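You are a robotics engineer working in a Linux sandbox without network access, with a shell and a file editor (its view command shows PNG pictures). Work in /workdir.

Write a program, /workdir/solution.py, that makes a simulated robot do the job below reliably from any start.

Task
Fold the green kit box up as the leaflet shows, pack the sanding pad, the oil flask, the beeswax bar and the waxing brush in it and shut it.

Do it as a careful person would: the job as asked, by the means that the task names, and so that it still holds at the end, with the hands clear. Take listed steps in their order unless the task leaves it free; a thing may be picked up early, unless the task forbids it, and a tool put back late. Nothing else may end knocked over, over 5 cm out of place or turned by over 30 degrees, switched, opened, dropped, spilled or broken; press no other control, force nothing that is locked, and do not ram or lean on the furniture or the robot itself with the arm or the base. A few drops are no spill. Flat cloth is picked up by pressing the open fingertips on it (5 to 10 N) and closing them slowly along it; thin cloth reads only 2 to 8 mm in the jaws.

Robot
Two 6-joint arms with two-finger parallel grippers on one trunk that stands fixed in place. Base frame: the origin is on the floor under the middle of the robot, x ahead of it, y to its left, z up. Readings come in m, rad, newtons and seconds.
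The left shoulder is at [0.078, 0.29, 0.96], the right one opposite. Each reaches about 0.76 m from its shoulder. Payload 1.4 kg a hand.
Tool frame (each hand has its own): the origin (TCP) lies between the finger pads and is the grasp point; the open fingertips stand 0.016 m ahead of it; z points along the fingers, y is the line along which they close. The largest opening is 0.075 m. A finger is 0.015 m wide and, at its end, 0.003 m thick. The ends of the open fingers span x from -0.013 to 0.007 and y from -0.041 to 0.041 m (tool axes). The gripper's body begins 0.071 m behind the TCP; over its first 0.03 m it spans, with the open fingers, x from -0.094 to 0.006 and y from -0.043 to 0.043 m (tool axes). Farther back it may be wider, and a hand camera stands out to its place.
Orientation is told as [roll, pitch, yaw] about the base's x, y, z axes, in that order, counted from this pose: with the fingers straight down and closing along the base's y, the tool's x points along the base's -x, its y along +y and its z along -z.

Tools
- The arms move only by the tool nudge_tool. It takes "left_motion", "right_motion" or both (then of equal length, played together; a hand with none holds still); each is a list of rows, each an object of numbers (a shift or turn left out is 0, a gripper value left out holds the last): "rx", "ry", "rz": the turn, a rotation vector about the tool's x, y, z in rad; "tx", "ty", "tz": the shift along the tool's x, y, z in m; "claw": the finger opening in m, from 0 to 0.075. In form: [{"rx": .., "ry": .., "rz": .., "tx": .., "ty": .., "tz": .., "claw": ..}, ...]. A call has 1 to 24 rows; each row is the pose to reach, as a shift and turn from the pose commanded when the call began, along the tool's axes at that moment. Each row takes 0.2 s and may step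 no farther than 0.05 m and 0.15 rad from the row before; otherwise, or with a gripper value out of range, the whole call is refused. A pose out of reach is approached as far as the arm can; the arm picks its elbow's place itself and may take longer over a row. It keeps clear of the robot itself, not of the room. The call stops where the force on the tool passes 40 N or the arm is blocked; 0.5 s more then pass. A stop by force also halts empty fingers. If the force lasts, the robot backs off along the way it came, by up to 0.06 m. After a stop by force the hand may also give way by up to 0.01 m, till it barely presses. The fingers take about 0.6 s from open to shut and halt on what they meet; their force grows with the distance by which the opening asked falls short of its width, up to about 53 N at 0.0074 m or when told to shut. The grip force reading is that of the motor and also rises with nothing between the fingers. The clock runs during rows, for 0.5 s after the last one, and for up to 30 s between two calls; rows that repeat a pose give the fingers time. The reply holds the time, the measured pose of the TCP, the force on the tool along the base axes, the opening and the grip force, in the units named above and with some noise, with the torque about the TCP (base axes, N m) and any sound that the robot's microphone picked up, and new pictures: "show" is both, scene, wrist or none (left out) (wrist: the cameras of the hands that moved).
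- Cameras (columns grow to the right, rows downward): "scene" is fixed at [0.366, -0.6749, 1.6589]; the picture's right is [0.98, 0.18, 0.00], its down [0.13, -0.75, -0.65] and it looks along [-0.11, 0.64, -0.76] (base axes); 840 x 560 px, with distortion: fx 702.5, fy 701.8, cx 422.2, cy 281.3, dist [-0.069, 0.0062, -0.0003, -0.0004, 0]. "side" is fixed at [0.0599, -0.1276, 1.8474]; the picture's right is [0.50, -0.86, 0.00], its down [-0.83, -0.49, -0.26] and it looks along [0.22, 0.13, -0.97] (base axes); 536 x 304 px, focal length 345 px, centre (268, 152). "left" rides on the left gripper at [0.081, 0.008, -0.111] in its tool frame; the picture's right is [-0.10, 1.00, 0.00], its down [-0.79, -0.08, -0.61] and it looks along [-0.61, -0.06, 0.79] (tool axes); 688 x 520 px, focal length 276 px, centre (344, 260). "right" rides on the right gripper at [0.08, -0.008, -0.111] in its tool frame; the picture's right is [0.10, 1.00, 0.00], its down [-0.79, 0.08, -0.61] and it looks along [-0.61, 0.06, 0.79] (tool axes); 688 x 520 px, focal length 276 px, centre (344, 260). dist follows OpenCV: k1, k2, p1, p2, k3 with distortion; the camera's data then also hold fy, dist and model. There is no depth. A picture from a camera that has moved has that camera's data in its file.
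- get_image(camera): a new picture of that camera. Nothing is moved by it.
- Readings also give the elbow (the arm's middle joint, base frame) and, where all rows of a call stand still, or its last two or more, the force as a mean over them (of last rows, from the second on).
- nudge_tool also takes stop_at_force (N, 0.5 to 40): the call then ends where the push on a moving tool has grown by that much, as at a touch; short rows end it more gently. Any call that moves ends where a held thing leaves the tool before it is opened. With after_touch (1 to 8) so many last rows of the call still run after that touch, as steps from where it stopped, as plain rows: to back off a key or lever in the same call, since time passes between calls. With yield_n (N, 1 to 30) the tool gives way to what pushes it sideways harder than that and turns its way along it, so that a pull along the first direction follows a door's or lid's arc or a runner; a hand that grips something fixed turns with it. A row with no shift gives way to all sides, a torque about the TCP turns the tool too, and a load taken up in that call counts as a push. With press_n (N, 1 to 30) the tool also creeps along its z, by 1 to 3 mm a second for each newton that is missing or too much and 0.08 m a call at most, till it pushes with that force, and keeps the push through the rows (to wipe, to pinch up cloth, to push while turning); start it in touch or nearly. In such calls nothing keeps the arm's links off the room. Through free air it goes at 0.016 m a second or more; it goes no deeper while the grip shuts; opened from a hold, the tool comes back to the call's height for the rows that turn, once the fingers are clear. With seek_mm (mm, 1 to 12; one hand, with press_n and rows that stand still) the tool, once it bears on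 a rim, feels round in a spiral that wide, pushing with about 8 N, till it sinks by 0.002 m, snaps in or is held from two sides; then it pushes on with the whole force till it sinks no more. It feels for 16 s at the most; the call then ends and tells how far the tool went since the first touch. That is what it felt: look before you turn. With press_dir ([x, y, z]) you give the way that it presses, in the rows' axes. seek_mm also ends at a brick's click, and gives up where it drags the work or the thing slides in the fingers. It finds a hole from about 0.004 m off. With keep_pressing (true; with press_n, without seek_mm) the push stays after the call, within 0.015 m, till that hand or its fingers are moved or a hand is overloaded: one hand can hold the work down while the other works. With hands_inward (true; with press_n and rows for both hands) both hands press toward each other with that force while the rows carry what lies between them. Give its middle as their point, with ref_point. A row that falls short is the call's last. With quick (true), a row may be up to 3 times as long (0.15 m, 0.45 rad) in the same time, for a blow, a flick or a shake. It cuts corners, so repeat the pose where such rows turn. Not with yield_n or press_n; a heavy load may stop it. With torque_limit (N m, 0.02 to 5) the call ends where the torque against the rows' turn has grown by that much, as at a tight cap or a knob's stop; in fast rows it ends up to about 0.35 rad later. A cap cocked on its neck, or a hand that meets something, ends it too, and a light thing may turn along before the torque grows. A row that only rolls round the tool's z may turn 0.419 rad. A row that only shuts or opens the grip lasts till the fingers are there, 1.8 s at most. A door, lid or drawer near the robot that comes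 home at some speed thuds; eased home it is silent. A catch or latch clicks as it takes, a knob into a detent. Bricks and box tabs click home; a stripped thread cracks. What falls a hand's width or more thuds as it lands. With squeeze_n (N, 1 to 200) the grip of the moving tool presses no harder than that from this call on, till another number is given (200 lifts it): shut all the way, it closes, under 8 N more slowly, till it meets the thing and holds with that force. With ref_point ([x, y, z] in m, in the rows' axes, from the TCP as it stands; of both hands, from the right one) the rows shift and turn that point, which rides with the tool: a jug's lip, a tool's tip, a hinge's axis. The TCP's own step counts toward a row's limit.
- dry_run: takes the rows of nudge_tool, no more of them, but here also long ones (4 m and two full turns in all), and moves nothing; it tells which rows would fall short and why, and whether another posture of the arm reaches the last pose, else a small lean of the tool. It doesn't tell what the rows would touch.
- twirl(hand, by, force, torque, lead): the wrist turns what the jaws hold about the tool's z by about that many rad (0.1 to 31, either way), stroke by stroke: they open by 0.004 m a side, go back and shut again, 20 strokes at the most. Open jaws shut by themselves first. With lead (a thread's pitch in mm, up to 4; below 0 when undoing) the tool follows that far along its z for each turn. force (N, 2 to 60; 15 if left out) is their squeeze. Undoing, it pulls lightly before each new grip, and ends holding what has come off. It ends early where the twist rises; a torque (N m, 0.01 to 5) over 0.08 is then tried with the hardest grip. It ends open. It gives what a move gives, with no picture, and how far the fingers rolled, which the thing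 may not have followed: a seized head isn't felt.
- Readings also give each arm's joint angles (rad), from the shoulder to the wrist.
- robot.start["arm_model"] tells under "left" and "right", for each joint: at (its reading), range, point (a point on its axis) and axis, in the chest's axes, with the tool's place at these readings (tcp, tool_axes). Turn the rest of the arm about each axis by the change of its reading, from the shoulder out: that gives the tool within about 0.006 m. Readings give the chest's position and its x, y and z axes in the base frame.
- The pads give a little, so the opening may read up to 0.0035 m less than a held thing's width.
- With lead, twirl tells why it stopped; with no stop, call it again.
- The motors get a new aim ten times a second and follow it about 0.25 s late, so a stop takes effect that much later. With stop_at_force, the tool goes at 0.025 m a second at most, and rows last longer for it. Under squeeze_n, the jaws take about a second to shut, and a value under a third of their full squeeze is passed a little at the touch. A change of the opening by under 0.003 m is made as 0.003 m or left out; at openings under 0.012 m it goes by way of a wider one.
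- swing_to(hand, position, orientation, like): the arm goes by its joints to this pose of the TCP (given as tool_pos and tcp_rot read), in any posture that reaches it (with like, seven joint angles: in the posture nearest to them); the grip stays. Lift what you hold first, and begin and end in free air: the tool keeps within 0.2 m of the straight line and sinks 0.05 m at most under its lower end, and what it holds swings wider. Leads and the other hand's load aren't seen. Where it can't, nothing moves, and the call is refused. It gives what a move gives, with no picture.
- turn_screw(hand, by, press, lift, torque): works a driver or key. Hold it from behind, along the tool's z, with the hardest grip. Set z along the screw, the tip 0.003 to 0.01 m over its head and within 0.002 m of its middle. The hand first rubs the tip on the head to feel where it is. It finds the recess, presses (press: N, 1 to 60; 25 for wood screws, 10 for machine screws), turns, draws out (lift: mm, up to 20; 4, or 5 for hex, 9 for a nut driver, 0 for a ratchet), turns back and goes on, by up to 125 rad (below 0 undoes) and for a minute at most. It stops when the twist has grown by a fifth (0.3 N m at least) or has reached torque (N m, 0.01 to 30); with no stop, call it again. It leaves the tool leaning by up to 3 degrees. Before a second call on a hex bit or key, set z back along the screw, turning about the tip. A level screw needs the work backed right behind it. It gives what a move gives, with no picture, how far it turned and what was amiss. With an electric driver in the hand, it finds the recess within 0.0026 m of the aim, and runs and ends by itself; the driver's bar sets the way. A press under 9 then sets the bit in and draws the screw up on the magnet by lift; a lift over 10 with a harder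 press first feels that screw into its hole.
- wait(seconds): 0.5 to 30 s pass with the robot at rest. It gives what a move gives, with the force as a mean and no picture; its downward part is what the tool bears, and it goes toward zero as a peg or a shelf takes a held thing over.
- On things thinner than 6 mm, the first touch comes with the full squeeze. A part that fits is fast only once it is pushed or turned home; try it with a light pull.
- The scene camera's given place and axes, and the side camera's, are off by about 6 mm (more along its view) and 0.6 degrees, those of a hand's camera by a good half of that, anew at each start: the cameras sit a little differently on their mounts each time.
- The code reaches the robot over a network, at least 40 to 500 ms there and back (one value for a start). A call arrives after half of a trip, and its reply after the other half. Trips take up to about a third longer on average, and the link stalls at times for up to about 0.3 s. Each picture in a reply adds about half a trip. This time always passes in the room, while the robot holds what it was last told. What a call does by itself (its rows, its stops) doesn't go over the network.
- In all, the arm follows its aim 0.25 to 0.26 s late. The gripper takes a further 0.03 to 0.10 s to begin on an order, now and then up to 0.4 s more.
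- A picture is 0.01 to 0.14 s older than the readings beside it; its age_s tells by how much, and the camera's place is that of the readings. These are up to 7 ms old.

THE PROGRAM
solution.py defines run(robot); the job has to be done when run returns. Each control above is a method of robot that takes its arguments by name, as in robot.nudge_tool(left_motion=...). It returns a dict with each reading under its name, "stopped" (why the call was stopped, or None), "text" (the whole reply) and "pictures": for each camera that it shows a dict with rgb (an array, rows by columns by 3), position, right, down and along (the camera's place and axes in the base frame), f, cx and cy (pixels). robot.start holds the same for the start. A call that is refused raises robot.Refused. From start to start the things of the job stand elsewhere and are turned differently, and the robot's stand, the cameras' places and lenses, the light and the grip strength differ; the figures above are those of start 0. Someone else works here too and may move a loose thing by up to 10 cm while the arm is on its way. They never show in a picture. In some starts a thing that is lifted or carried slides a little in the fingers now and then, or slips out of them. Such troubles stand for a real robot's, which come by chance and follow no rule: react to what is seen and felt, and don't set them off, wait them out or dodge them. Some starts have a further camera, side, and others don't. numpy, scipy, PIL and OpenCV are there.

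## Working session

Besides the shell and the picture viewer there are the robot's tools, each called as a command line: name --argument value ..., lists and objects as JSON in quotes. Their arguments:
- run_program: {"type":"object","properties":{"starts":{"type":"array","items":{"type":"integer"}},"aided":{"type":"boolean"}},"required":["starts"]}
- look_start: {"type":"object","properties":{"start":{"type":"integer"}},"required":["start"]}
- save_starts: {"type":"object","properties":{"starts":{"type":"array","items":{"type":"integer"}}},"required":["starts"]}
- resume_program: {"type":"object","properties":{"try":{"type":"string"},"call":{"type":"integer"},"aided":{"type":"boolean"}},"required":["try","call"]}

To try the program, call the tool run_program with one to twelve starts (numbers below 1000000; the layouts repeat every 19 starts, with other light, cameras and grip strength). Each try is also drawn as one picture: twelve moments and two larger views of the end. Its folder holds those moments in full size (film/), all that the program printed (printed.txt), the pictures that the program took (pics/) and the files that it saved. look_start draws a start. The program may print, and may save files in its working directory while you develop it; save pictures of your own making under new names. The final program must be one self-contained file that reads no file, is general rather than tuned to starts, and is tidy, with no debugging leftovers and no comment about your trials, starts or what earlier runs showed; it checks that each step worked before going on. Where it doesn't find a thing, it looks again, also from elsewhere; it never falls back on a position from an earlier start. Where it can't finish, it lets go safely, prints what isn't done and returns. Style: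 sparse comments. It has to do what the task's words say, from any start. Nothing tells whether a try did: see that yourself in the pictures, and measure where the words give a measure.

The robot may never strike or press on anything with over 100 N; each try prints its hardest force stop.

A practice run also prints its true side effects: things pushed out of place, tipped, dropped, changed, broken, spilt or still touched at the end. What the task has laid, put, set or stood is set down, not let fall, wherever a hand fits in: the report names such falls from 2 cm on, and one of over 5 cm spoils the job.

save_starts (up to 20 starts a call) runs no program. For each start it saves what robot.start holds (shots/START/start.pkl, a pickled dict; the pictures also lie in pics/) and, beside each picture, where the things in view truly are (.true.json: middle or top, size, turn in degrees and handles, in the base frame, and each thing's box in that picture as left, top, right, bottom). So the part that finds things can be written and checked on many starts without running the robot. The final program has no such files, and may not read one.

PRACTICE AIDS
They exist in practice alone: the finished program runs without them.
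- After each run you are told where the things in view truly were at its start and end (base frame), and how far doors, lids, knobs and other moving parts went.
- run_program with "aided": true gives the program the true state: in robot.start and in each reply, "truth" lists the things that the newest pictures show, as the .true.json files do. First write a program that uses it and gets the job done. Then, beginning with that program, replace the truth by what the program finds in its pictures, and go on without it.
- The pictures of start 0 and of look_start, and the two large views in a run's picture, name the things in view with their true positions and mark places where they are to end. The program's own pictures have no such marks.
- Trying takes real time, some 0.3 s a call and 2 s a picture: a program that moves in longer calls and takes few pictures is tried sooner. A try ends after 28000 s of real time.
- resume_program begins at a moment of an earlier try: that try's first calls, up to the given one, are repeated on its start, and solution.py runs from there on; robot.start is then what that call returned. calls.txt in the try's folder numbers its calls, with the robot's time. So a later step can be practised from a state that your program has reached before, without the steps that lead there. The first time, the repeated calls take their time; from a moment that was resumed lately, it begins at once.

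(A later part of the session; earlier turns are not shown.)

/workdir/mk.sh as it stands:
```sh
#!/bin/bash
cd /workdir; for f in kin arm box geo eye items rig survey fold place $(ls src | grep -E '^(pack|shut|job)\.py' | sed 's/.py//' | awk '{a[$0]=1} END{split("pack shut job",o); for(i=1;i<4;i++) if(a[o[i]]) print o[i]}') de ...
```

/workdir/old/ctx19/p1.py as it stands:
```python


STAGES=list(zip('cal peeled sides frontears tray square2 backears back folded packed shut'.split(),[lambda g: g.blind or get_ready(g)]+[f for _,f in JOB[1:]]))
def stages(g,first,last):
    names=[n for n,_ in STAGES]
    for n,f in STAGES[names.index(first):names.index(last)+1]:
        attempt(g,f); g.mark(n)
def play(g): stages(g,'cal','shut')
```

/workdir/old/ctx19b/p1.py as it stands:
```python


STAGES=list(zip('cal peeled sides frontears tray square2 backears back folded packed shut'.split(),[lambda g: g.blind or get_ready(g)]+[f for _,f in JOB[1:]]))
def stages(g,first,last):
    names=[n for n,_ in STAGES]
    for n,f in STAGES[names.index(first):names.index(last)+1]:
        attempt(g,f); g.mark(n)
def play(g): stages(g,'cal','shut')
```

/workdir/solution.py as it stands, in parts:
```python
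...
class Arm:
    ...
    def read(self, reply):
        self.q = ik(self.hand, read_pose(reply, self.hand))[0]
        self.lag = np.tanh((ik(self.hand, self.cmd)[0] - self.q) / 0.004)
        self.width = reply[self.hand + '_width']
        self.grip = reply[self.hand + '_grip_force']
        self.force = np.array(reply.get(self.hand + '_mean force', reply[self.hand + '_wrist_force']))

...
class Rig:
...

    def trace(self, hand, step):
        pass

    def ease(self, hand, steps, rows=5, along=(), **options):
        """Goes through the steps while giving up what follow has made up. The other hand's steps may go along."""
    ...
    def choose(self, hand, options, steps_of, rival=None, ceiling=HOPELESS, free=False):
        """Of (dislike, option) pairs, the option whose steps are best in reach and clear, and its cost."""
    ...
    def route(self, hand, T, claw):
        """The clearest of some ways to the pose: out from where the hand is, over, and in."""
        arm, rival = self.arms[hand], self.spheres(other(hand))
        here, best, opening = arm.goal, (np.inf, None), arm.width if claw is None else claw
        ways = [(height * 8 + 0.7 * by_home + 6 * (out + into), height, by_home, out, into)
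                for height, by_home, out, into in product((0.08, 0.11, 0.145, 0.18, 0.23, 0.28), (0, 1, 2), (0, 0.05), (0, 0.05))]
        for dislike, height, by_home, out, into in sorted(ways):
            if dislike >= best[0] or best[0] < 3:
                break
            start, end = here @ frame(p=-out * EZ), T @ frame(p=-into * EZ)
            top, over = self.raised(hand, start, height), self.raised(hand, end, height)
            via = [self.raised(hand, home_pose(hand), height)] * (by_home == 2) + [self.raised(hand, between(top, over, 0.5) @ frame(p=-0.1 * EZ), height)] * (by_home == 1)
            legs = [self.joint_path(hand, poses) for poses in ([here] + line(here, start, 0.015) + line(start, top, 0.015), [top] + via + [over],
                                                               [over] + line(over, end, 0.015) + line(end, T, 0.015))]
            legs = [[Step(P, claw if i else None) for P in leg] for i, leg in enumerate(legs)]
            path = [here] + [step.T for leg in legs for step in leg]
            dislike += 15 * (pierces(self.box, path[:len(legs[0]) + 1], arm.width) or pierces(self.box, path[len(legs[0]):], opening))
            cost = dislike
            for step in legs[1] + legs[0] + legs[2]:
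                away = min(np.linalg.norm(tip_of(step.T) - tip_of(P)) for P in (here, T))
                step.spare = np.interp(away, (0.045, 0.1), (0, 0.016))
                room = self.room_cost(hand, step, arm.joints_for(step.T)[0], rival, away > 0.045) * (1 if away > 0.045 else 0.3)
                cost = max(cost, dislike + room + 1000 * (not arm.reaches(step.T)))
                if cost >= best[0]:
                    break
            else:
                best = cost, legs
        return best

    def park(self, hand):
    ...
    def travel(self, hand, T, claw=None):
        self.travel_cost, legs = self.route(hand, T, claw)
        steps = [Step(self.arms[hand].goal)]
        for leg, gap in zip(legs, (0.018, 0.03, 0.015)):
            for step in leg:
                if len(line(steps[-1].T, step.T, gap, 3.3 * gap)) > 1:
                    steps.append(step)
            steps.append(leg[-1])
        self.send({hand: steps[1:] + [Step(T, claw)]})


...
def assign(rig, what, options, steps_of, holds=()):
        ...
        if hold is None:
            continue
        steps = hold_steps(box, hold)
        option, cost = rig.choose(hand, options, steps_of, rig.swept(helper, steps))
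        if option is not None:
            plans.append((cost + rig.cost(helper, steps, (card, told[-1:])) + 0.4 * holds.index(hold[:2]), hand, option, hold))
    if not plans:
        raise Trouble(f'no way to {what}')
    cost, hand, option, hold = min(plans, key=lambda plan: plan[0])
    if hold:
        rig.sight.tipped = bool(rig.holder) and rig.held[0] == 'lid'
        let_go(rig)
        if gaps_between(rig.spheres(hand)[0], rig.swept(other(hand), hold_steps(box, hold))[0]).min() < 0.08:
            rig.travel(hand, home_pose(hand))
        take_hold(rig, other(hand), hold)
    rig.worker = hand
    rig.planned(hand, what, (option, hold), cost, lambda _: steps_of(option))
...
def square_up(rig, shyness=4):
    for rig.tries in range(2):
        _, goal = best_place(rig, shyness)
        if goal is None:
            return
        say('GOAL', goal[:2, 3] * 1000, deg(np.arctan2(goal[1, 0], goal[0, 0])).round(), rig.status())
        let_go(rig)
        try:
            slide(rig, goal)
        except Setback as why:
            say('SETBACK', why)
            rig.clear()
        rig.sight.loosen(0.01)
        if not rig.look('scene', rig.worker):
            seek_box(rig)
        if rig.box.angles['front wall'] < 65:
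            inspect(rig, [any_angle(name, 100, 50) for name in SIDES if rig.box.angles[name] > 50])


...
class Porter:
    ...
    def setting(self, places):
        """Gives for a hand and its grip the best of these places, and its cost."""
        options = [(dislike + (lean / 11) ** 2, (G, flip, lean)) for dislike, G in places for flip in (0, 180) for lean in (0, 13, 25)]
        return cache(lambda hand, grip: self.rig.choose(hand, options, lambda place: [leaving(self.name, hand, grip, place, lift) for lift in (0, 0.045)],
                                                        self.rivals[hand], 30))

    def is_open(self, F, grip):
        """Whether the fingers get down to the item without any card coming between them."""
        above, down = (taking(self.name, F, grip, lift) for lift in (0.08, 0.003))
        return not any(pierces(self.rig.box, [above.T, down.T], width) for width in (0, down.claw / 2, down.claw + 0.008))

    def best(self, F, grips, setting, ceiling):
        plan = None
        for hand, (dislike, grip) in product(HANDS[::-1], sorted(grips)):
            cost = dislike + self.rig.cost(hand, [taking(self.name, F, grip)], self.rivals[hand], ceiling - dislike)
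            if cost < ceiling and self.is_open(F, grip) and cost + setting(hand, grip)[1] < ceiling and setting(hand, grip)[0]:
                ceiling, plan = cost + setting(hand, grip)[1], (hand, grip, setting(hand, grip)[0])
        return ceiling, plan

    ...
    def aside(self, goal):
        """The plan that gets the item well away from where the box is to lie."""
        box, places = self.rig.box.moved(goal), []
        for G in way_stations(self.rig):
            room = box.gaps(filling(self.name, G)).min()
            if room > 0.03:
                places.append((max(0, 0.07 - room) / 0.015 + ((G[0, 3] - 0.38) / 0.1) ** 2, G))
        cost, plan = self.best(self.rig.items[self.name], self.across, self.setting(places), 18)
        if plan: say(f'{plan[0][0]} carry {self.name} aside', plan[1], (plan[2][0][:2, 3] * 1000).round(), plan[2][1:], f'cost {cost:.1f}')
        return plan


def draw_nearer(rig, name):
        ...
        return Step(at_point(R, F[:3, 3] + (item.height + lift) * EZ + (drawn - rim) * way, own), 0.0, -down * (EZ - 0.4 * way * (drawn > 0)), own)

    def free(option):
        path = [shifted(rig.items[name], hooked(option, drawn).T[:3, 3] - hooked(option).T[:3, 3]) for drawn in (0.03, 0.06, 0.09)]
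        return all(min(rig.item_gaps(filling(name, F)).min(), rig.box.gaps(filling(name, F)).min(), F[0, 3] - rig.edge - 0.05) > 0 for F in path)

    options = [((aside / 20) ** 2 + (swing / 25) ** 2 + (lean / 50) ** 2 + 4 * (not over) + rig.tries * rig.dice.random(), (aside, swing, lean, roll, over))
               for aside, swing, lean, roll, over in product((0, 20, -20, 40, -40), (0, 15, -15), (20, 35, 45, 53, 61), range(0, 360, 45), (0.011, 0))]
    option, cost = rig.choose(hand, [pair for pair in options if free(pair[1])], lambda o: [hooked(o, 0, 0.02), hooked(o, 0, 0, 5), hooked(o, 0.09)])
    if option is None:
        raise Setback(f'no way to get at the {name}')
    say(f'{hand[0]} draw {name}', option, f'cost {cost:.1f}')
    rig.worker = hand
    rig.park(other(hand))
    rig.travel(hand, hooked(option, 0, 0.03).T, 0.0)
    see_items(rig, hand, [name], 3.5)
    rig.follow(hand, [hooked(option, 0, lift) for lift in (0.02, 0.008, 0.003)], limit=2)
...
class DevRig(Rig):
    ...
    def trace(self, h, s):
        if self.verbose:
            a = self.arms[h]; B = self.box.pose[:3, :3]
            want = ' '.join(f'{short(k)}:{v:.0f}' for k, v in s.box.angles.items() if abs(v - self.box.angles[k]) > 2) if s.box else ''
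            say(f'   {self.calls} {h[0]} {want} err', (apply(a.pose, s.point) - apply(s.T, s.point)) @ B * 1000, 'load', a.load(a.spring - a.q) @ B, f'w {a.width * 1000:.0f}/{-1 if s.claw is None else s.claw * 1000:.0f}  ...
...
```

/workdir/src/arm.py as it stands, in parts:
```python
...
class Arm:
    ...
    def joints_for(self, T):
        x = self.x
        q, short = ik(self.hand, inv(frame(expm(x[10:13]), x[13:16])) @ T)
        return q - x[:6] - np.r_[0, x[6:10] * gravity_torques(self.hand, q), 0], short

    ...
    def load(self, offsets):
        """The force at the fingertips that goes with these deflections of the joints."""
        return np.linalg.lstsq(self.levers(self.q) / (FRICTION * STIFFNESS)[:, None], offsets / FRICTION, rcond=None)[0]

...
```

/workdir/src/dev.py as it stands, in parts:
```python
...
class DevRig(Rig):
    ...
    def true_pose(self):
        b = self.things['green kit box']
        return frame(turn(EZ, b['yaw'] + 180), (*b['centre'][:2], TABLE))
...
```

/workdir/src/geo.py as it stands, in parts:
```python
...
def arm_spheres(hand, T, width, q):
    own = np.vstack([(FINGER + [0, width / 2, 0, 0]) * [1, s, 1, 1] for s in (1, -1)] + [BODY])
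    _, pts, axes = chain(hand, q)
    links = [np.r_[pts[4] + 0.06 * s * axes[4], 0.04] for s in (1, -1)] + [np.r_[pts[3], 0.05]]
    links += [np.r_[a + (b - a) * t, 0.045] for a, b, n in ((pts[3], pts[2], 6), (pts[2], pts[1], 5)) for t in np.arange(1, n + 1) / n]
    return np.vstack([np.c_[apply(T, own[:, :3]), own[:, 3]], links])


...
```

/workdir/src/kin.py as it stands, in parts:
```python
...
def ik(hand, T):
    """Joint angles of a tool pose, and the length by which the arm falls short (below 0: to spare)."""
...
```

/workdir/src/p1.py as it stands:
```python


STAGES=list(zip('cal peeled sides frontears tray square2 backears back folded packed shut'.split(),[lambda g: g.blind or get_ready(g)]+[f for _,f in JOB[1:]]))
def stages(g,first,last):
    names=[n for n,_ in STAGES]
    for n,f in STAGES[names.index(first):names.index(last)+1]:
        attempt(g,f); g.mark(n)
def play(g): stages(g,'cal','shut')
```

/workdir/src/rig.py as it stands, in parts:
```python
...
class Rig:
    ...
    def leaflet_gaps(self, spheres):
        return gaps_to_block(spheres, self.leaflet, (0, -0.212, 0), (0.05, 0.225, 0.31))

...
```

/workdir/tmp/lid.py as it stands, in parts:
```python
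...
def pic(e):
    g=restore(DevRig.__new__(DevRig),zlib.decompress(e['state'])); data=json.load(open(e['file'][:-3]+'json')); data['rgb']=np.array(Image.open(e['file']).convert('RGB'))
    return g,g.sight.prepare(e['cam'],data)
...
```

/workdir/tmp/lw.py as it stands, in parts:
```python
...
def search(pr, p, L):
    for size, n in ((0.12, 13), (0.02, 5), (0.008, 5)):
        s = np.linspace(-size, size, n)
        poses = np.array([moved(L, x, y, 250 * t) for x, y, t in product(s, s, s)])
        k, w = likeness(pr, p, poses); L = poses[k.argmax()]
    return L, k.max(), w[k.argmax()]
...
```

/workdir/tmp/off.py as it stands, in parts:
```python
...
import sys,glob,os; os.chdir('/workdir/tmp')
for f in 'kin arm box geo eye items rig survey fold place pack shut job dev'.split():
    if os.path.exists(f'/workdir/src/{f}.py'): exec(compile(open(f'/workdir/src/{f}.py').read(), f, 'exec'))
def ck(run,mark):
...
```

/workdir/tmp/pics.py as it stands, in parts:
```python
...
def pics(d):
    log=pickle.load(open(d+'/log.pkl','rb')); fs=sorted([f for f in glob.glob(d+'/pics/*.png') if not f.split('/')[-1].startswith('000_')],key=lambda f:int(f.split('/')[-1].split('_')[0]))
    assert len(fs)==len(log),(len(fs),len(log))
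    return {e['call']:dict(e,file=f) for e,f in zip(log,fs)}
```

```bash
cd /workdir; cat src/shut.py; head -20 src/kin.py; cat tmp/b3.py | head -40
```

```text
# ---------------------------------------------------------------- shutting
SHUT = {'back wall': 88, 'lid': 94, 'flap': 86}
TUCKED = 113  # the flap's angle at which it clears the front wall
LID_SHAPES = ([{'back wall': wall, 'lid': lid, 'flap': 55} for wall, lid in product(range(13, 88, 10), range(0, 70, 10))]
              + [{**SHUT, 'lid': lid, 'flap': 55 if lid < 70 else 90} for lid in (54, 60, 66, 72, 78, 83, 88)] + [SHUT])


def shut_lid(rig, span=0.07, ajar=148):
    """One hand pushes the lid over while the other holds the tray. Then that one tucks the flap in, and the lid is pressed home.

    The first hand's second finger stands behind the back wall, or the tuck would push the box away.
    """
    wall, lid, kept = (rig.box.angles[name] for name in ('back wall', 'lid', 'flap'))
    # A lid that is bent already is not pushed till the back wall stands, or its wings would sweep the ears along.
    rest, bent = wall + lid, lid > 22 and 36 < wall < 80
    start, way = max(138, 90 + lid) if bent else rest, rig.box.pose[:3, 1]

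    def state(box, total, flap=kept):
        upright = min(88, wall + (total - rest) * (1 if bent else np.interp(lid, (0, 40), (0.88, 0.6))))
        return box.folded({'back wall': upright, 'lid': total - upright, 'flap': flap})

    def push(option, box, total, back=0.0, more=0.0, tucking=None, stance=None):
        along, tilt, lean, roll, least = option
        now = state(box, total)
        H, angle, normal = now.crease('lid'), now.angles['lid'], now.frames['lid'][:3, 2]
        slant = np.clip(193 - total, least, np.interp(total, (60, 110), (tilt, 45)))
        abreast = (span * np.sin(rad(now.angles['back wall'] + slant)) - 0.003) / np.sin(rad(max(30, angle)))
        reach = np.interp(total, (45, 95, 135, 148), (0.118, 0.055, 0.055, min(abreast, span - 0.004)))
        reach, slant, claw = stance or (reach, slant, np.interp(total, (60, 100), (0, span)))
        R = hand_axes(now.crease('back wall'), -slant, lean, roll)
        side = np.sign(-R[:, 1] @ now.crease('back wall')[:3, 0])
        T, (out, _) = against(now, 'lid', R, along, PANELS['lid'].length - reach, side, back, flank=total < 65)
        moment = resistance('lid', angle, lid) - (tucking.push @ np.cross(tip_of(tucking.T) - H[:3, 3], H[:3, 1]) if tucking else 0)
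        raising = resistance('back wall', now.angles['back wall'], wall) / (out + PANELS['back wall'].length * np.cos(rad(angle)))
        load = max(0.0, moment / max(out, 0.05), raising * (total < 135)) * (back <= 0)
        drag = -now.frames['lid'][:3, 0] * load * np.interp(total, (125, 145, 175), (0, 0.35, 0))  # so that the push doesn't slide the box
        forward = max(0.0, -(tucking.push + load * normal + drag) @ way) if tucking else 0.0
        point = (0.002, side * claw / 2 * (1 - 2 * forward / (load + forward + 1e-9)), TIP_Z)
        return Step(T @ frame(p=(0, -side * claw / 2, 0)), claw, more * normal + drag + forward * way, point, now, normal, load)

    def prop(option, angle, back=0.0):
        along, _, lean, roll, _ = option
        now = rig.box.folded({'back wall': angle})
        R = hand_axes(now.crease('back wall'), -np.interp(angle, (60, 90), (25, 35)), lean, roll)
        T, _ = against(now, 'back wall', R, along, 0.016, back=back)
        return Step(T, 0.0, box=now, normal=now.frames['back wall'][:3, 2], load=(back <= 0) * resistance('back wall', angle + 1, wall) / 0.045)

    def tuck(option, total, flap, back=0.0):
        along, tilt, lean, roll = option
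        now = state(rig.box, total, flap)
        T, _ = against(now, 'flap', hand_axes(now.crease('front wall'), -tilt, lean, roll), along, 0.014, back=back, flank=False)
        return Step(T, 0.0, now.frames['flap'][:3, 2] * resistance('flap', flap, kept if rest < 140 else 55) / 0.037, box=now)

    def on_rim():
        return (tip_of(rig.arms[helper].pose) - tip_of(rig.arms[helper].goal))[2] > 0.013

    def squeeze(stages):
        """Under the tuck's load the lid sinks a little, which the pushing hand allows for."""
        tucks = [tuck(poke, total, flap) for total, flap in stages]
        totals = [total + ajar - seen - np.interp(flap, (kept, TUCKED), (0, 2)) for total, flap in stages]
        rig.arms[hand].bias = free
        rig.follow(hand, [push(option, held, total, tucking=step) for total, step in zip(totals, tucks)], limit=9, along=tucks, till=on_rim)
        return tucks[-1].push

    def look():
        rig.sight.loosen(0.006)
        rig.look('scene', helper)

    def steps_of(option):
        first = [prop(option, wall, 0.012), prop(option, 90)] if bent else [push(option, rig.box, rest, 0.012)]
        return first + [push(option, rig.box, total, more=8 * (total > 180)) for total in (45, 65, 90, 120, 150, 170, 182) if total > start]

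    options = [((along / 0.03) ** 2 + ((tilt - (50 if rest > 9 else 62)) / 15) ** 2 + (lean / 25) ** 2 + (least - 23) / 8, (along, tilt, lean, roll, least))
               for along, tilt, lean, roll, least in product((0, 0.025, -0.025), (50, 40, 62), (0, 15, -15, 30, -30), (0, 180), (23, 31))]
    hand, option = assign(rig, 'shut the lid', options, steps_of)
    helper, ajar = other(hand), max(ajar, start + 2)
    options = [((along / 0.025) ** 2 + ((tilt - 40) / 15) ** 2 + (lean / 30) ** 2 + (roll % 90 != 0) * 0.3 + rig.tries * rig.dice.random(), (along, tilt, lean, roll))
               for along, tilt, lean, roll in product((0, 0.02, -0.02), (45, 35, 25, 15), (0, 15, -15, 30, -30, 42, -42), range(0, 360, 45))]
    poke, cost = rig.choose(helper, options, lambda o: [tuck(o, ajar, kept, 0.012), tuck(o, 165, TUCKED)], rig.swept(hand, steps_of(option)[-3:-1]), 400)
    if poke is None:
        raise Setback('no way to tuck the flap in')
    say(f'{helper[0]} tuck', poke, f'cost {cost:.1f}')

    if rest < 140:
        hold_rim(rig, helper, [steps_of(option)[0]] + [push(option, rig.box, total) for total in (min(start, 130), 143)])
    approach(rig, hand, lambda: steps_of(option)[0].T, steps_of(option)[0].claw)
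    if bent:
        rig.follow(hand, [prop(option, angle) for angle in np.linspace(wall, 98, 7)], limit=6)
        rig.ease(hand, [Step(shifted(prop(option, 94).T, z * EZ)) for z in (0.005, 0.012, 0.02, 0.028, 0.028)])
        stances = [(reach, 26, 0.0) for reach in (0.02, 0.03, 0.04, 0.05)] + [(0.055, 26, claw) for claw in np.linspace(0, span, 6)] + [(0.055, 35, span)]
        rig.send({hand: [push(option, rig.box, start, more=2, stance=stance) for stance in stances]})
    free = rig.arms[hand].bias
    rig.follow(hand, [push(option, rig.box, total) for total in np.r_[np.linspace(start, ajar, int((ajar - start) / 9) + 2)[1:], ajar]], limit=7)
    rig.sight.expect({name: state(rig.box, ajar).angles[name] for name in BACK}, 4)
    let_go(rig, 0)
    rig.travel(helper, shifted(tuck(poke, ajar, kept, 0.012).T, 0.02 * way), 0.0)
    look()
    for _ in range(3):
        held, rig.arms[hand].bias = rig.box, free
        rig.follow(hand, [push(option, held, ajar)], limit=7)
        rig.sight.doubt(BACK, 2)
        look()
        if np.linalg.norm((rig.box.pose - held.pose)[:3, 3]) < 0.003:
            break
    seen = np.clip(total_of(rig, BACK), ajar - 8, ajar + 8)
    rig.follow(helper, [tuck(poke, seen, kept, back) for back in (0.012, 0.004)], limit=2)
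    squeeze([(seen, flap) for flap in np.linspace(kept, TUCKED, 6)[1:]])
    rig.sight.expect({'flap': TUCKED}, 6)
    look()
    force = squeeze([(total, TUCKED) for total in np.linspace(seen, 170, 8)])
    missed, T = on_rim(), rig.arms[helper].goal
    rig.ease(helper, [Step(shifted(T, d * (way + EZ)), None, part * force) for d, part in ((0, 0.5), (0.002, 0), (0.012, 0), (0.025, 0), (0.04, 0))],
             along={hand: [push(option, held, (152 if missed else 171) + ajar - seen)]})
    if missed:
        rig.ease(hand, [push(option, held, total) for total in (146, 140)])
        raise Setback('the flap has come down on the rim')
    rig.ease(hand, [push(option, held, total, more=more) for total, more in ((174, 3), (177, 5), (180, 7), (182, 8), (182, 9), (182, 9))])
    last = push(option, held, 182)
    rig.trace(hand, last)
    rig.send({hand: [push(option, held, 182, more=more) for more in (6, 3, 0)] + [Step(shifted(last.T, d * (EZ - 0.5 * way))) for d in (0.008, 0.02, 0.04, 0.06)]})
    rig.sight.expect(SHUT, 4)


def hold_rim(rig, hand, steps):
    """Holds the tray down, clear of the other hand's steps. The fingers' sloping backs lie across the front wall, so that they can't slip off."""
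    ahead, (real, told) = deg(np.arctan2(*rig.box.pose[1::-1, 1])), rig.swept(other(hand), steps)
    options = [((along / 0.04) ** 2 + (swing / 25) ** 2 + ((lean - 40) / 8) ** 2 + rig.tries * rig.dice.random(), ('wall top', (0.018, along), ahead + swing, lean, 0))
               for along, swing, lean in product((0, 0.03, -0.03), (0, 15, -15, 30, -30, 42, -42), (40, 33, 46))]
    hold, cost = rig.choose(hand, options, lambda o: hold_steps(rig.box, o), (np.vstack([real, swept_card([step.box for step in steps])]), told), 400)
    if hold is None:
        raise Setback('no way to hold the tray')
    say(f'{hand[0]} hold', hold, f'cost {cost:.1f}')
    take_hold(rig, hand, hold)


def press_lid(rig):
    """Presses a lid home that stands ajar with its flap inside."""
    rest = rig.box.angles['lid']

    def pressing(option, angle, down=0.0, lift=0.0):
        now = rig.box.folded({'lid': angle})
        step = hold_steps(now, option, down)[0]
        return Step(shifted(step.T, lift * EZ), 0.0, step.push, step.point, now)

    options = [pair for hand in HANDS for pair in hold_options(hand, rig.box, [('lid', (out, along)) for out in (0.11, 0.085) for along in (0, 0.03, -0.03)])]
    hand, option = assign(rig, 'press the lid', options, lambda o: [pressing(o, rest, 0, 0.015), pressing(o, 94, 12)])
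    rig.travel(hand, pressing(option, rest, 0, 0.025).T, 0.0)
    rig.send({hand: [pressing(option, angle, 4) for angle in np.linspace(rest, 94, 5)] + [pressing(option, 94, down) for down in (8, 12 + 2 * rig.tries)]}, rest=1)
    rig.trace(hand, pressing(option, 94))
    rig.ease(hand, [pressing(option, 94, down) for down in (8, 4)] + [pressing(option, 94, 0, lift) for lift in (0, 0.02, 0.05)])


def see_lid(rig):
    """With the hands away, measures how the lid stands by the box's outline: from the fixed cameras, then also from near by."""
    rig.clear()
    pictures = rig.pictures(*ALL_CAMERAS)
    rig.sight.match_outline(pictures, LID_SHAPES)
    target, hand = apply(rig.box.pose, (0, 0, 0.05)), HANDS[int(rig.box.pose[1, 3] < 0)]

    def poorness(C):
        way = unit(target - C[:3, 3]) @ rig.box.pose[:3, :3]
        return 15 * abs(way[2] + 0.6) + 6 * abs(way[1])
    with suppress(Setback):
        look_at(rig, hand, target, poorness, (0.12, 0.17))
        pictures += rig.pictures(hand, 'scene')
        rig.sight.match_outline(pictures, LID_SHAPES)
    if rig.box.angles['lid'] < 70:
        wall, lid = (rig.box.angles[name] for name in BACK)
        rig.sight.match_outline(pictures, [{'back wall': wall + a, 'lid': lid + b, 'flap': flap} for a, b, flap in product((0, 4, -4), (0, 5, -5), (55, 70, 85))])
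    rig.worker = hand
    rig.checked([LID_SHAPES], 0, 0)
import re
from contextlib import suppress
from functools import cache, partial
from itertools import product

import numpy as np
import cv2
from scipy.ndimage import map_coordinates
from scipy.spatial import ConvexHull
from scipy.spatial.distance import cdist
from scipy.spatial.transform import Rotation as Rot

HANDS = ('left', 'right')
EX, EY, EZ = np.eye(3)
DOWN = np.diag([-1.0, 1.0, -1.0])
rad, deg = np.radians, np.degrees


def unit(v):
    v = np.asarray(v, float)
exec(open('/workdir/tmp/rl.py').read())
def _true(g,k):
    g.seen(g.robot.robot.reply()); T=g.robot.robot.pose(k); yaw=np.arctan2(T[1,0],T[0,0])
    return frame(expm(EZ*yaw),(T[0,3]+RNG.normal(0,.001),T[1,3]+RNG.normal(0,.001),T[2,3]-0.009))
def see_items(g,hand,names,*a):
    f={k:_true(g,k) for k in names}; g.items.update(f); return f
def find_items(g,names): see_items(g,'left',names)
def look_past(g,name,hand,grip,backward):
    g.look(); F=g.arms[hand].pose@inv(grip_pose(name,grip)[0]); return (inv(F)@g.robot.robot.pose(name))[0,3]
def see_lid(g): g.clear(); g.look(); g.peek(); say('=>',g.status())
def packer(n,seed,shut=True):
    c=restore(DevRig.__new__(DevRig),open(f'/workdir/tmp/cov_{n}_folded.pkl','rb').read())
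    r=sim.Sim(n,seed=seed); P=c.box.pose; a=np.arctan2(P[1,0],P[0,0])
    r.d.qpos[:7]=np.r_[P[:2,3],.7415,np.cos(a/2),0,0,np.sin(a/2)]
    for k in ITEMS: i=r.m.jnt_qposadr[r.m.body(k).jntadr[0]]; r.d.qpos[i:i+2]=c.items[k][:2,3]
    for k,v in {**LOCKED,'wall top':89,'inner wall':91,'left back ear':84,'right back ear':84,'left lid wing':88,'right lid wing':88,'lid flap':52,'back wall':20}.items():
        i=r.names.index(k); r.most[i]=rad(min(160,most(v))); r.m.qpos_spring[r.ih[i]]=r.d.qpos[r.ih[i]]=rad(v)
    r.latched=True
    for k in FRONT: r.m.jnt_range[r.m.joint(k).id]=rad([88.5,91.5])
    r.preset({})
    g=DevRig(r); g.verbose=False; g.peek(); g.leaflet=c.leaflet; g.span=c.span; find_items(g,ITEMS)
    for h in HANDS: g.travel(h,home_pose(h))
    r.touch={}; s0=st(g); say(s0); B0=g.true_pose(); pack(g); s1=st(g)
    t=sorted({f"{a.split('_')[0].replace('finger','f')}-{short(b) if ' ' in b else b}" for a,b in r.touch if not any(k in b for k in ITEMS)})
    moved=np.linalg.norm(g.true_pose()[:2,3]-B0[:2,3])*1000
    out=f"moved {moved:.0f} {' '.join(re.findall(r'(?:bw|[lr]be|fl|[lr]w)=[-0-9]+',s1))} touch {t} "+str([(apply(inv(g.true_pose()),r.pose(k)[:3,3])*1000).round().astype(int).tolist() for k in ITEMS]).replace(' ','')
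    if shut:
        g.verbose=True; shut_box(g); out+=' SHUT '+' '.join(re.findall(r'(?:bw|li|fl)=[-0-9]+',st(g)))+f' tries {g.tries}'
    return out
if __name__=='__main__':
    batch([('pk',packer,int(n),int(n),{}) for n in sys.argv[1:]])
```

```bash
cd /workdir; cat > final.py <<'E'
import re,sys
s=''.join(open(f'/workdir/src/{f}.py').read() for f in 'kin arm box geo eye items rig survey fold place pack shut job'.split())
s=s.replace("    def trace(self, hand, step):\n        pass\n\n","")
s=re.sub(r"(?m)^ *(along and )?(if plan: )?(say|(rig|self)\.(trace|planned|mark|checked|spotted))\(.*\n","",s)
s=re.sub(r"(?m)^ *self\.tight = .*\n","",s)
s=s.replace("except Setback as why:","except Setback:")
for a,b in [("self.travel_cost, legs = self.route(hand, T, claw)","legs = self.route(hand, T, claw)"),
            ("                best = cost, legs\n        return best\n","                best = cost, legs\n        return best[1]\n"),
            ("poke, cost = rig.choose","poke, _ = rig.choose"),("hold, cost = rig.choose(hand, options, lambda o: hold_steps","hold, _ = rig.choose(hand, options, lambda o: hold_steps"),
            ("option, cost = rig.choose(hand, [pair","option, _ = rig.choose(hand, [pair"),
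            ("cost, hand, option, hold = min(plans","_, hand, option, hold = min(plans"),
            ("        cost, plan = self.best(self.rig.items[self.name], self.across, self.setting(places), 18)\n        return plan\n","        return self.best(self.rig.items[self.name], self.across, self.setting(places), 18)[1]\n")]:
    assert a in s,a; s=s.replace(a,b)
s='"""Folds the kit box, packs the four things into it and shuts it."""\n'+s
assert not re.search(r"trace|say\(|truth|\.tight|open\(",s.replace('is_open(','')),re.findall(r".*(?:trace|say\(|truth|\.tight|open\().*",s)
open(sys.argv[1] if sys.argv[1:] else '/workdir/solution.py','w').write(s); compile(s,'s','exec')
E
python3 final.py tmp/fin.py; wc tmp/fin.py; python3 -m pyflakes tmp/fin.py 2>&1 | head; python3 - <<'E'
import ast,re,collections
s=open('/workdir/tmp/fin.py').read(); t=ast.parse(s)
cnt=collections.Counter(re.findall(r'\w+',s))
for n in ast.walk(t):
    if isinstance(n,(ast.FunctionDef,ast.ClassDef)) and cnt[n.name]==1: print('unused def',n.name)
    if isinstance(n,ast.FunctionDef):
        st={x.id for x in ast.walk(n) if isinstance(x,ast.Name) and isinstance(x.ctx,ast.Store)}|{a.arg for a in n.args.args}; ld={x.id for x in ast.walk(n) if isinstance(x,ast.Name) and isinstance(x.ctx,ast.Load)}
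        if st-ld-{'_','self'}: print(n.name,st-ld-{'_','self'})
for n in t.body:
    for x in ast.walk(n) if isinstance(n,(ast.Assign,ast.Import,ast.ImportFrom)) else ():
        k=x.id if isinstance(x,ast.Name) and isinstance(x.ctx,ast.Store) else (x.asname or x.name) if isinstance(x,ast.alias) else None
        if k and cnt[k]==1: print('unused',k)
for k in set(re.findall(r'self\.(\w+)',s)):
    if len(re.findall(r'\.'+k+r'\b',s))==1: print('attr',k)
print(max(map(len,s.split('\n'))), sum(len(l)>160 for l in s.split('\n')))
print(*[l.strip() for l in s.split('\n') if '#' in l and '-----' not in l],sep='\n')
E
```

```text
  2562  17714 134233 tmp/fin.py
python3.13: No module named pyflakes
unused def wrap
unused def run
attr hold_again
attr force
attr grip
attr is_open
attr joint_path
attr route
183 19
# joints: base yaw, shoulder, elbow, wrist pitch, wrist yaw, roll
# joint offsets, sag per N m, base turn and shift, camera turn and shift
# Flat, in mm: the base's middle is the origin, the front wall lies toward +y and the lid toward -y.
# a finger from its tip back, in mm: z, the x of its sloping back, its thickness; its front is at x = 7
# how far each sphere of an arm lies behind the fingertips
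DEPTH = 0.375  # of the table, in front of the leaflet
CREASE = 1.2  # N m that a metre of crease resists with
for more, share in ((0, 1), (6, 0.85), (13, 0.7)):  # friction may stall the jaws short of the edge
# the front wall's angle, the wall top's and the inner wall's, and the share of their strength that wall and hook resist with
ROOM = np.array([(-0.085, -0.072), (0.085, 0.06)])  # of the tray's floor, clear of where the wings and the flap come down
TUCKED = 113  # the flap's angle at which it clears the front wall
# A lid that is bent already is not pushed till the back wall stands, or its wings would sweep the ears along.
drag = -now.frames['lid'][:3, 0] * load * np.interp(total, (125, 145, 175), (0, 0.35, 0))  # so that the push doesn't slide the box
```

```bash
cd /workdir; export OMP_NUM_THREADS=1 OPENBLAS_NUM_THREADS=1; python3 - <<'E'
import sys; sys.path.insert(0,'tmp'); from ed import *
import re
s=open('src/kin.py').read(); m=re.search(r"def wrap\(.*?\n\n\n",s,re.S); print(m and m[0])
sub('final.py','''s=s.replace("except Setback as why:"''','''s=re.sub(r"(?m)^ *self\\.(grip|force) = .*\\n","",s); s=re.sub(r"(?s)def wrap\\(.*?\\n\\n\\n","",s)\ns=s.replace("except Setback as why:"''')
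E
cat > tmp/lf3.py <<'E'
__name__='x'
exec(open('/workdir/tmp/lid.py').read())
np.set_printoptions(precision=3)
for d,call,last in (('054_start105',733,734),('054_start97',750,751),('052_start86',660,661),('052_start78',758,758)):
    P=pics('/workdir/runs/'+d); c=max(k for k in P if k<call); g,_=pic(P[c]); rec,_=pickle.load(open('/workdir/runs/'+d+'/record.pkl','rb'))
    r=[r for r in rec if r['call']==last][0]; T,cl=r['rows']['right'][-1]; a=g.arms['right']; T=a.true_pose(ik('right',T)[0],np.zeros(6))
    g.wanted=min(g.items,key=lambda k:np.linalg.norm(g.items[k][:3,3]-T[:3,3]))
    t=time.time(); cost,legs=g.route('right',T,cl); o=[]
    for s in sum(legs,[]):
        S=arm_spheres('right',s.T,cl or 0,a.joints_for(s.T)[0]); o.append(round(g.leaflet_gaps(S).min()*1000))
    print(d,f'{cost:.1f} {time.time()-t:.1f}s',len(o),'min',min(o),o[-22::2])
E
python3 tmp/lf3.py; ls tmp/*.py | tr '\n' ' '; grep -l "cov_" tmp/*.py; grep -n "carry beeswax" -A8 runs/054_start113/log.txt | head -12 | cut -c1-160
```

```text
def wrap(a):
    return (a + np.pi) % (2 * np.pi) - np.pi



054_start105 1.8 1.2s 44 min 36 [81, 67, 60, 64, 53, 45, 41, 39, 39, 38, 38]
054_start97 1.9 1.8s 61 min 25 [66, 76, 80, 73, 66, 61, 55, 50, 37, 28, 25]
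052_start86 1.7 1.2s 41 min 46 [82, 66, 59, 67, 57, 50, 46, 46, 46, 46, 46]
052_start78 1.8 1.8s 59 min 36 [92, 86, 96, 116, 98, 81, 66, 55, 50, 41, 36]
tmp/astr.py tmp/avg.py tmp/b1.py tmp/b2.py tmp/b3.py tmp/b4.py tmp/batch.py tmp/blk.py tmp/blk2.py tmp/bp.py tmp/bp2.py tmp/cal.py tmp/cover.py tmp/cover2.py tmp/dry.py tmp/e.py tmp/e1.py tmp/e2.py tmp/e3.py tmp/ed.py tmp/err.py tmp/fake.py tmp/fin.py tmp/fs.py tmp/g2.py tmp/gap.py tmp/geo.py tmp/gr.py tmp/h1.py tmp/hand.py tmp/ins.py tmp/it.py tmp/it0.py tmp/it1.py tmp/it2.py tmp/it3.py tmp/it4.py tmp/it5.py tmp/iv.py tmp/iv2.py tmp/l0.py tmp/l1.py tmp/lab.py tmp/lay.py tmp/lay2.py tmp/ld.py tmp/lf.py tmp/lf2.py tmp/lf3.py tmp/lid.py tmp/lw.py tmp/lw2.py tmp/lw3.py tmp/lw4.py tmp/map.py tmp/miss.py tmp/off.py tmp/offcal.py tmp/pb.py tmp/pc.py tmp/pics.py tmp/pk.py tmp/pl.py tmp/ps.py tmp/ps2.py tmp/pt.py tmp/r1.py tmp/r2.py tmp/rec.py tmp/rect.py tmp/rf.py tmp/rl.py tmp/ro.py tmp/s1.py tmp/s2.py tmp/s3.py tmp/s4.py tmp/s5.py tmp/scan.py tmp/show.py tmp/t.py tmp/t1.py tmp/t62.py tmp/tips.py tmp/tk.py tmp/tk2.py tmp/top.py tmp/tp.py tmp/us.py tmp/us2.py tmp/v0.py tmp/v1.py tmp/v2.py tmp/b3.py
tmp/b4.py
tmp/cover.py
tmp/cover2.py
tmp/scan.py
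tmp/t.py
485:r carry beeswax bar (0, -12, 0) [-40. -31.] (0, 0) cost 0.9
486-  626 see r bar [-0.  1.] -1
487-   627 r  err [13.7  7.2 -7.9] load [-4.6 -2.   6.3] w 56/56 g 0 fw=90 wt=87 iw=92 bw=14 fl=52 ls=89 lw=90 lfe=90 lbe=82 rs=89 rw=94 rfe=90 rbe=83 | 0.377 0
488-   628 r  err [ 7.2  1.8 -8.7] load [-4.8 -1.8  7.6] w 56/56 g 0 fw=90 wt=87 iw=92 bw=14 fl=52 ls=89 lw=90 lfe=90 lbe=82 rs=89 rw=94 rfe=90 rbe=83 | 0.377 0
489-  629 see r bar [-0.  0.] -1
490-   630 r  err [ 9.2  3.3 -4.7] load [-4.8 -1.7  6.7] w 56/56 g 0 fw=90 wt=87 iw=92 bw=14 fl=52 ls=89 lw=90 lfe=90 lbe=82 rs=89 rw=94 rfe=90 rbe=83 | 0.377 0
491-   631 r  err [ 9.   4.3 -8.2] load [-4.4 -1.7  7. ] w 56/56 g 0 fw=90 wt=87 iw=92 bw=14 fl=52 ls=89 lw=90 lfe=90 lbe=82 rs=89 rw=94 rfe=90 rbe=83 | 0.377 0
492-   632 r  err [10.1  4.  -5. ] load [-3.9 -1.5  5.6] w 56/56 g 0 fw=90 wt=87 iw=92 bw=14 fl=52 ls=89 lw=90 lfe=90 lbe=82 rs=89 rw=94 rfe=90 rbe=83 | 0.377 0
493-   632 r  err [10.1  4.  -5. ] load [-3.9 -1.5  5.6] w 56/56 g 0 fw=90 wt=87 iw=92 bw=14 fl=52 ls=89 lw=90 lfe=90 lbe=82 rs=89 rw=94 rfe=90 rbe=83 | 0.377 0
--
575:l carry beeswax bar (180, 12, -10) [-40.  22.] (0, 0) cost 31.3
576-  758 see l bar [ 514. 1096.] -41
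```

```bash
cd /workdir; cat tmp/cover2.py | cut -c1-220; echo ----; cat tmp/cover.py | cut -c1-220 | head -50; ls tmp/cov_3_*
```

```text
s=open('/workdir/tmp/cover.py').read().replace("first,last=sys","STAGES[1]=('square',lambda g:None)\nfirst,last=sys").replace('cov_','cv2_')
exec(s)
----
exec(open('/workdir/tmp/off.py').read()); exec(open('/workdir/src/p1.py').read())
def inspect(rig,choices,*a): pass
def find_items(rig,names): pass
def look_past(*a): return 0.0
def see_items(rig,hand,names,*a): return {k:rig.items[k] for k in names}
def seek_box(rig): pass
def see_lid(rig): rig.clear()
import json
def truth(n):
    return {x['name']:x for f in glob.glob(f'/workdir/shots/{n}/pics/*.true.json') for x in json.load(open(f))['things']}
out=[]
def say(*a):
    s=' '.join(map(str,a)); log.write(s+'\n')
    m=re.match(r'([lr]) (.*?) \(.*cost (-?[\d.]+)',s)
    if m and 'carry' not in s and 'draw' not in s: out.append(m[1].upper()+('^' if 'lift' in m[2] else '')+''.join(w[0] for w in m[2].split()[2:] or [m[2]])+(f':{float(m[3]):.0f}' if float(m[3])>7 else ''))
    if 'carry' in s and 'cost' in s: out.append(s[0].upper()+s.split()[3][:2]+('' if re.search(r'\[ *-?40\. +(22|-31)\.\]',s) else '*')+':%.0f'%float(s.split()[-1]))
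    if ' draw ' in s: out.append('DRAW'+s.split()[-1])
    if 'GOAL' in s: out.append('G%s%s'%(a[1].round(),a[2]))
    if 'TRAVEL' in s: out.append('T'+s.split()[-1])
    if 'SETBACK' in s: out.append('[SB]')
first,last=sys.argv[1].split('-')
for n in map(int,sys.argv[2:]):
    log=open(f'/workdir/tmp/cov_{n}.txt','w'); out.clear(); t=time.time()
    names=[a for a,_ in STAGES]
    g=fresh(n) if first=='peeled' else restore(DevRig.__new__(DevRig),open(f'/workdir/tmp/cov_{n}_{names[names.index(first)-1]}.pkl','rb').read())
    dry(g); g.verbose=False; g.blind=True; g.held_state=lambda:None; g.errors=lambda:''; g.reply=g.robot.reply()
    def mark(name):
        keep={k:g.__dict__.pop(k) for k in list(g.__dict__) if callable(g.__dict__[k])}
        open(f'/workdir/tmp/cov_{n}_{name}.pkl','wb').write(dump(g)); g.__dict__.update(keep)
    g.mark=mark; g.peek=lambda:None
    try:
        if first=='peeled':
            t_=truth(n); g.items={k:frame(turn(EZ,t_[k]['yaw']),(*t_[k]['centre'][:2],TABLE)) for k in ITEMS}; ys=np.r_[rim(g.box)[:,1],[F[1,3] for F in g.items.values()]]; g.span=ys.min(),ys.max()
            for h in HANDS: g.travel(h,home_pose(h))
        stages(g,first,last)
    except Trouble as e: out.append('!! '+str(e))
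    print(n,f'{time.time()-t:.0f}s',' '.join(out),flush=True)
tmp/cov_3_back.pkl
tmp/cov_3_backears.pkl
tmp/cov_3_folded.pkl
tmp/cov_3_frontears.pkl
tmp/cov_3_half.pkl
tmp/cov_3_packed.pkl
tmp/cov_3_peeled.pkl
tmp/cov_3_pressed.pkl
tmp/cov_3_ready.pkl
tmp/cov_3_rolled.pkl
tmp/cov_3_shut.pkl
tmp/cov_3_sides.pkl
tmp/cov_3_square.pkl
tmp/cov_3_square2.pkl
tmp/cov_3_tray.pkl
tmp/cov_3_wings.pkl
```

```bash
cd /workdir; for d in runs/054_* runs/053_*; do echo $d $(ls -l --time-style=+%H:%M $d/pics | awk 'NR>1{print $6}' | sort | sed -n '1p;$p') $(stat -c %y $d/log.txt | cut -c12-16) $(wc -l < $d/calls.txt) $(ls $d/pics | wc -l); done; cp -r src old/ctx20a; ./mk.sh p1; tail -3 solution.py | cut -c1-100
```

```text
runs/054_start101 00:00 00:00 10:31 883 374
runs/054_start103 00:00 00:00 10:35 988 394
runs/054_start104 00:00 00:00 10:34 909 396
runs/054_start105 00:00 00:00 10:42 1083 586
runs/054_start106 00:00 00:00 10:34 963 448
runs/054_start108 00:00 00:00 10:28 839 358
runs/054_start110 00:00 00:00 10:21 617 242
runs/054_start112 00:00 00:00 10:29 869 424
runs/054_start113 00:00 00:00 10:44 827 406
runs/054_start95 00:00 00:00 10:27 735 308
runs/054_start97 00:00 00:00 10:32 974 450
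runs/054_start99 00:00 00:00 10:46 1137 536
runs/053_start93 00:00 00:00 09:41 353 6
    for n,f in STAGES[names.index(first):names.index(last)+1]:
        attempt(g,f); g.mark(n)
def play(g): stages(g,'cal','shut')
```

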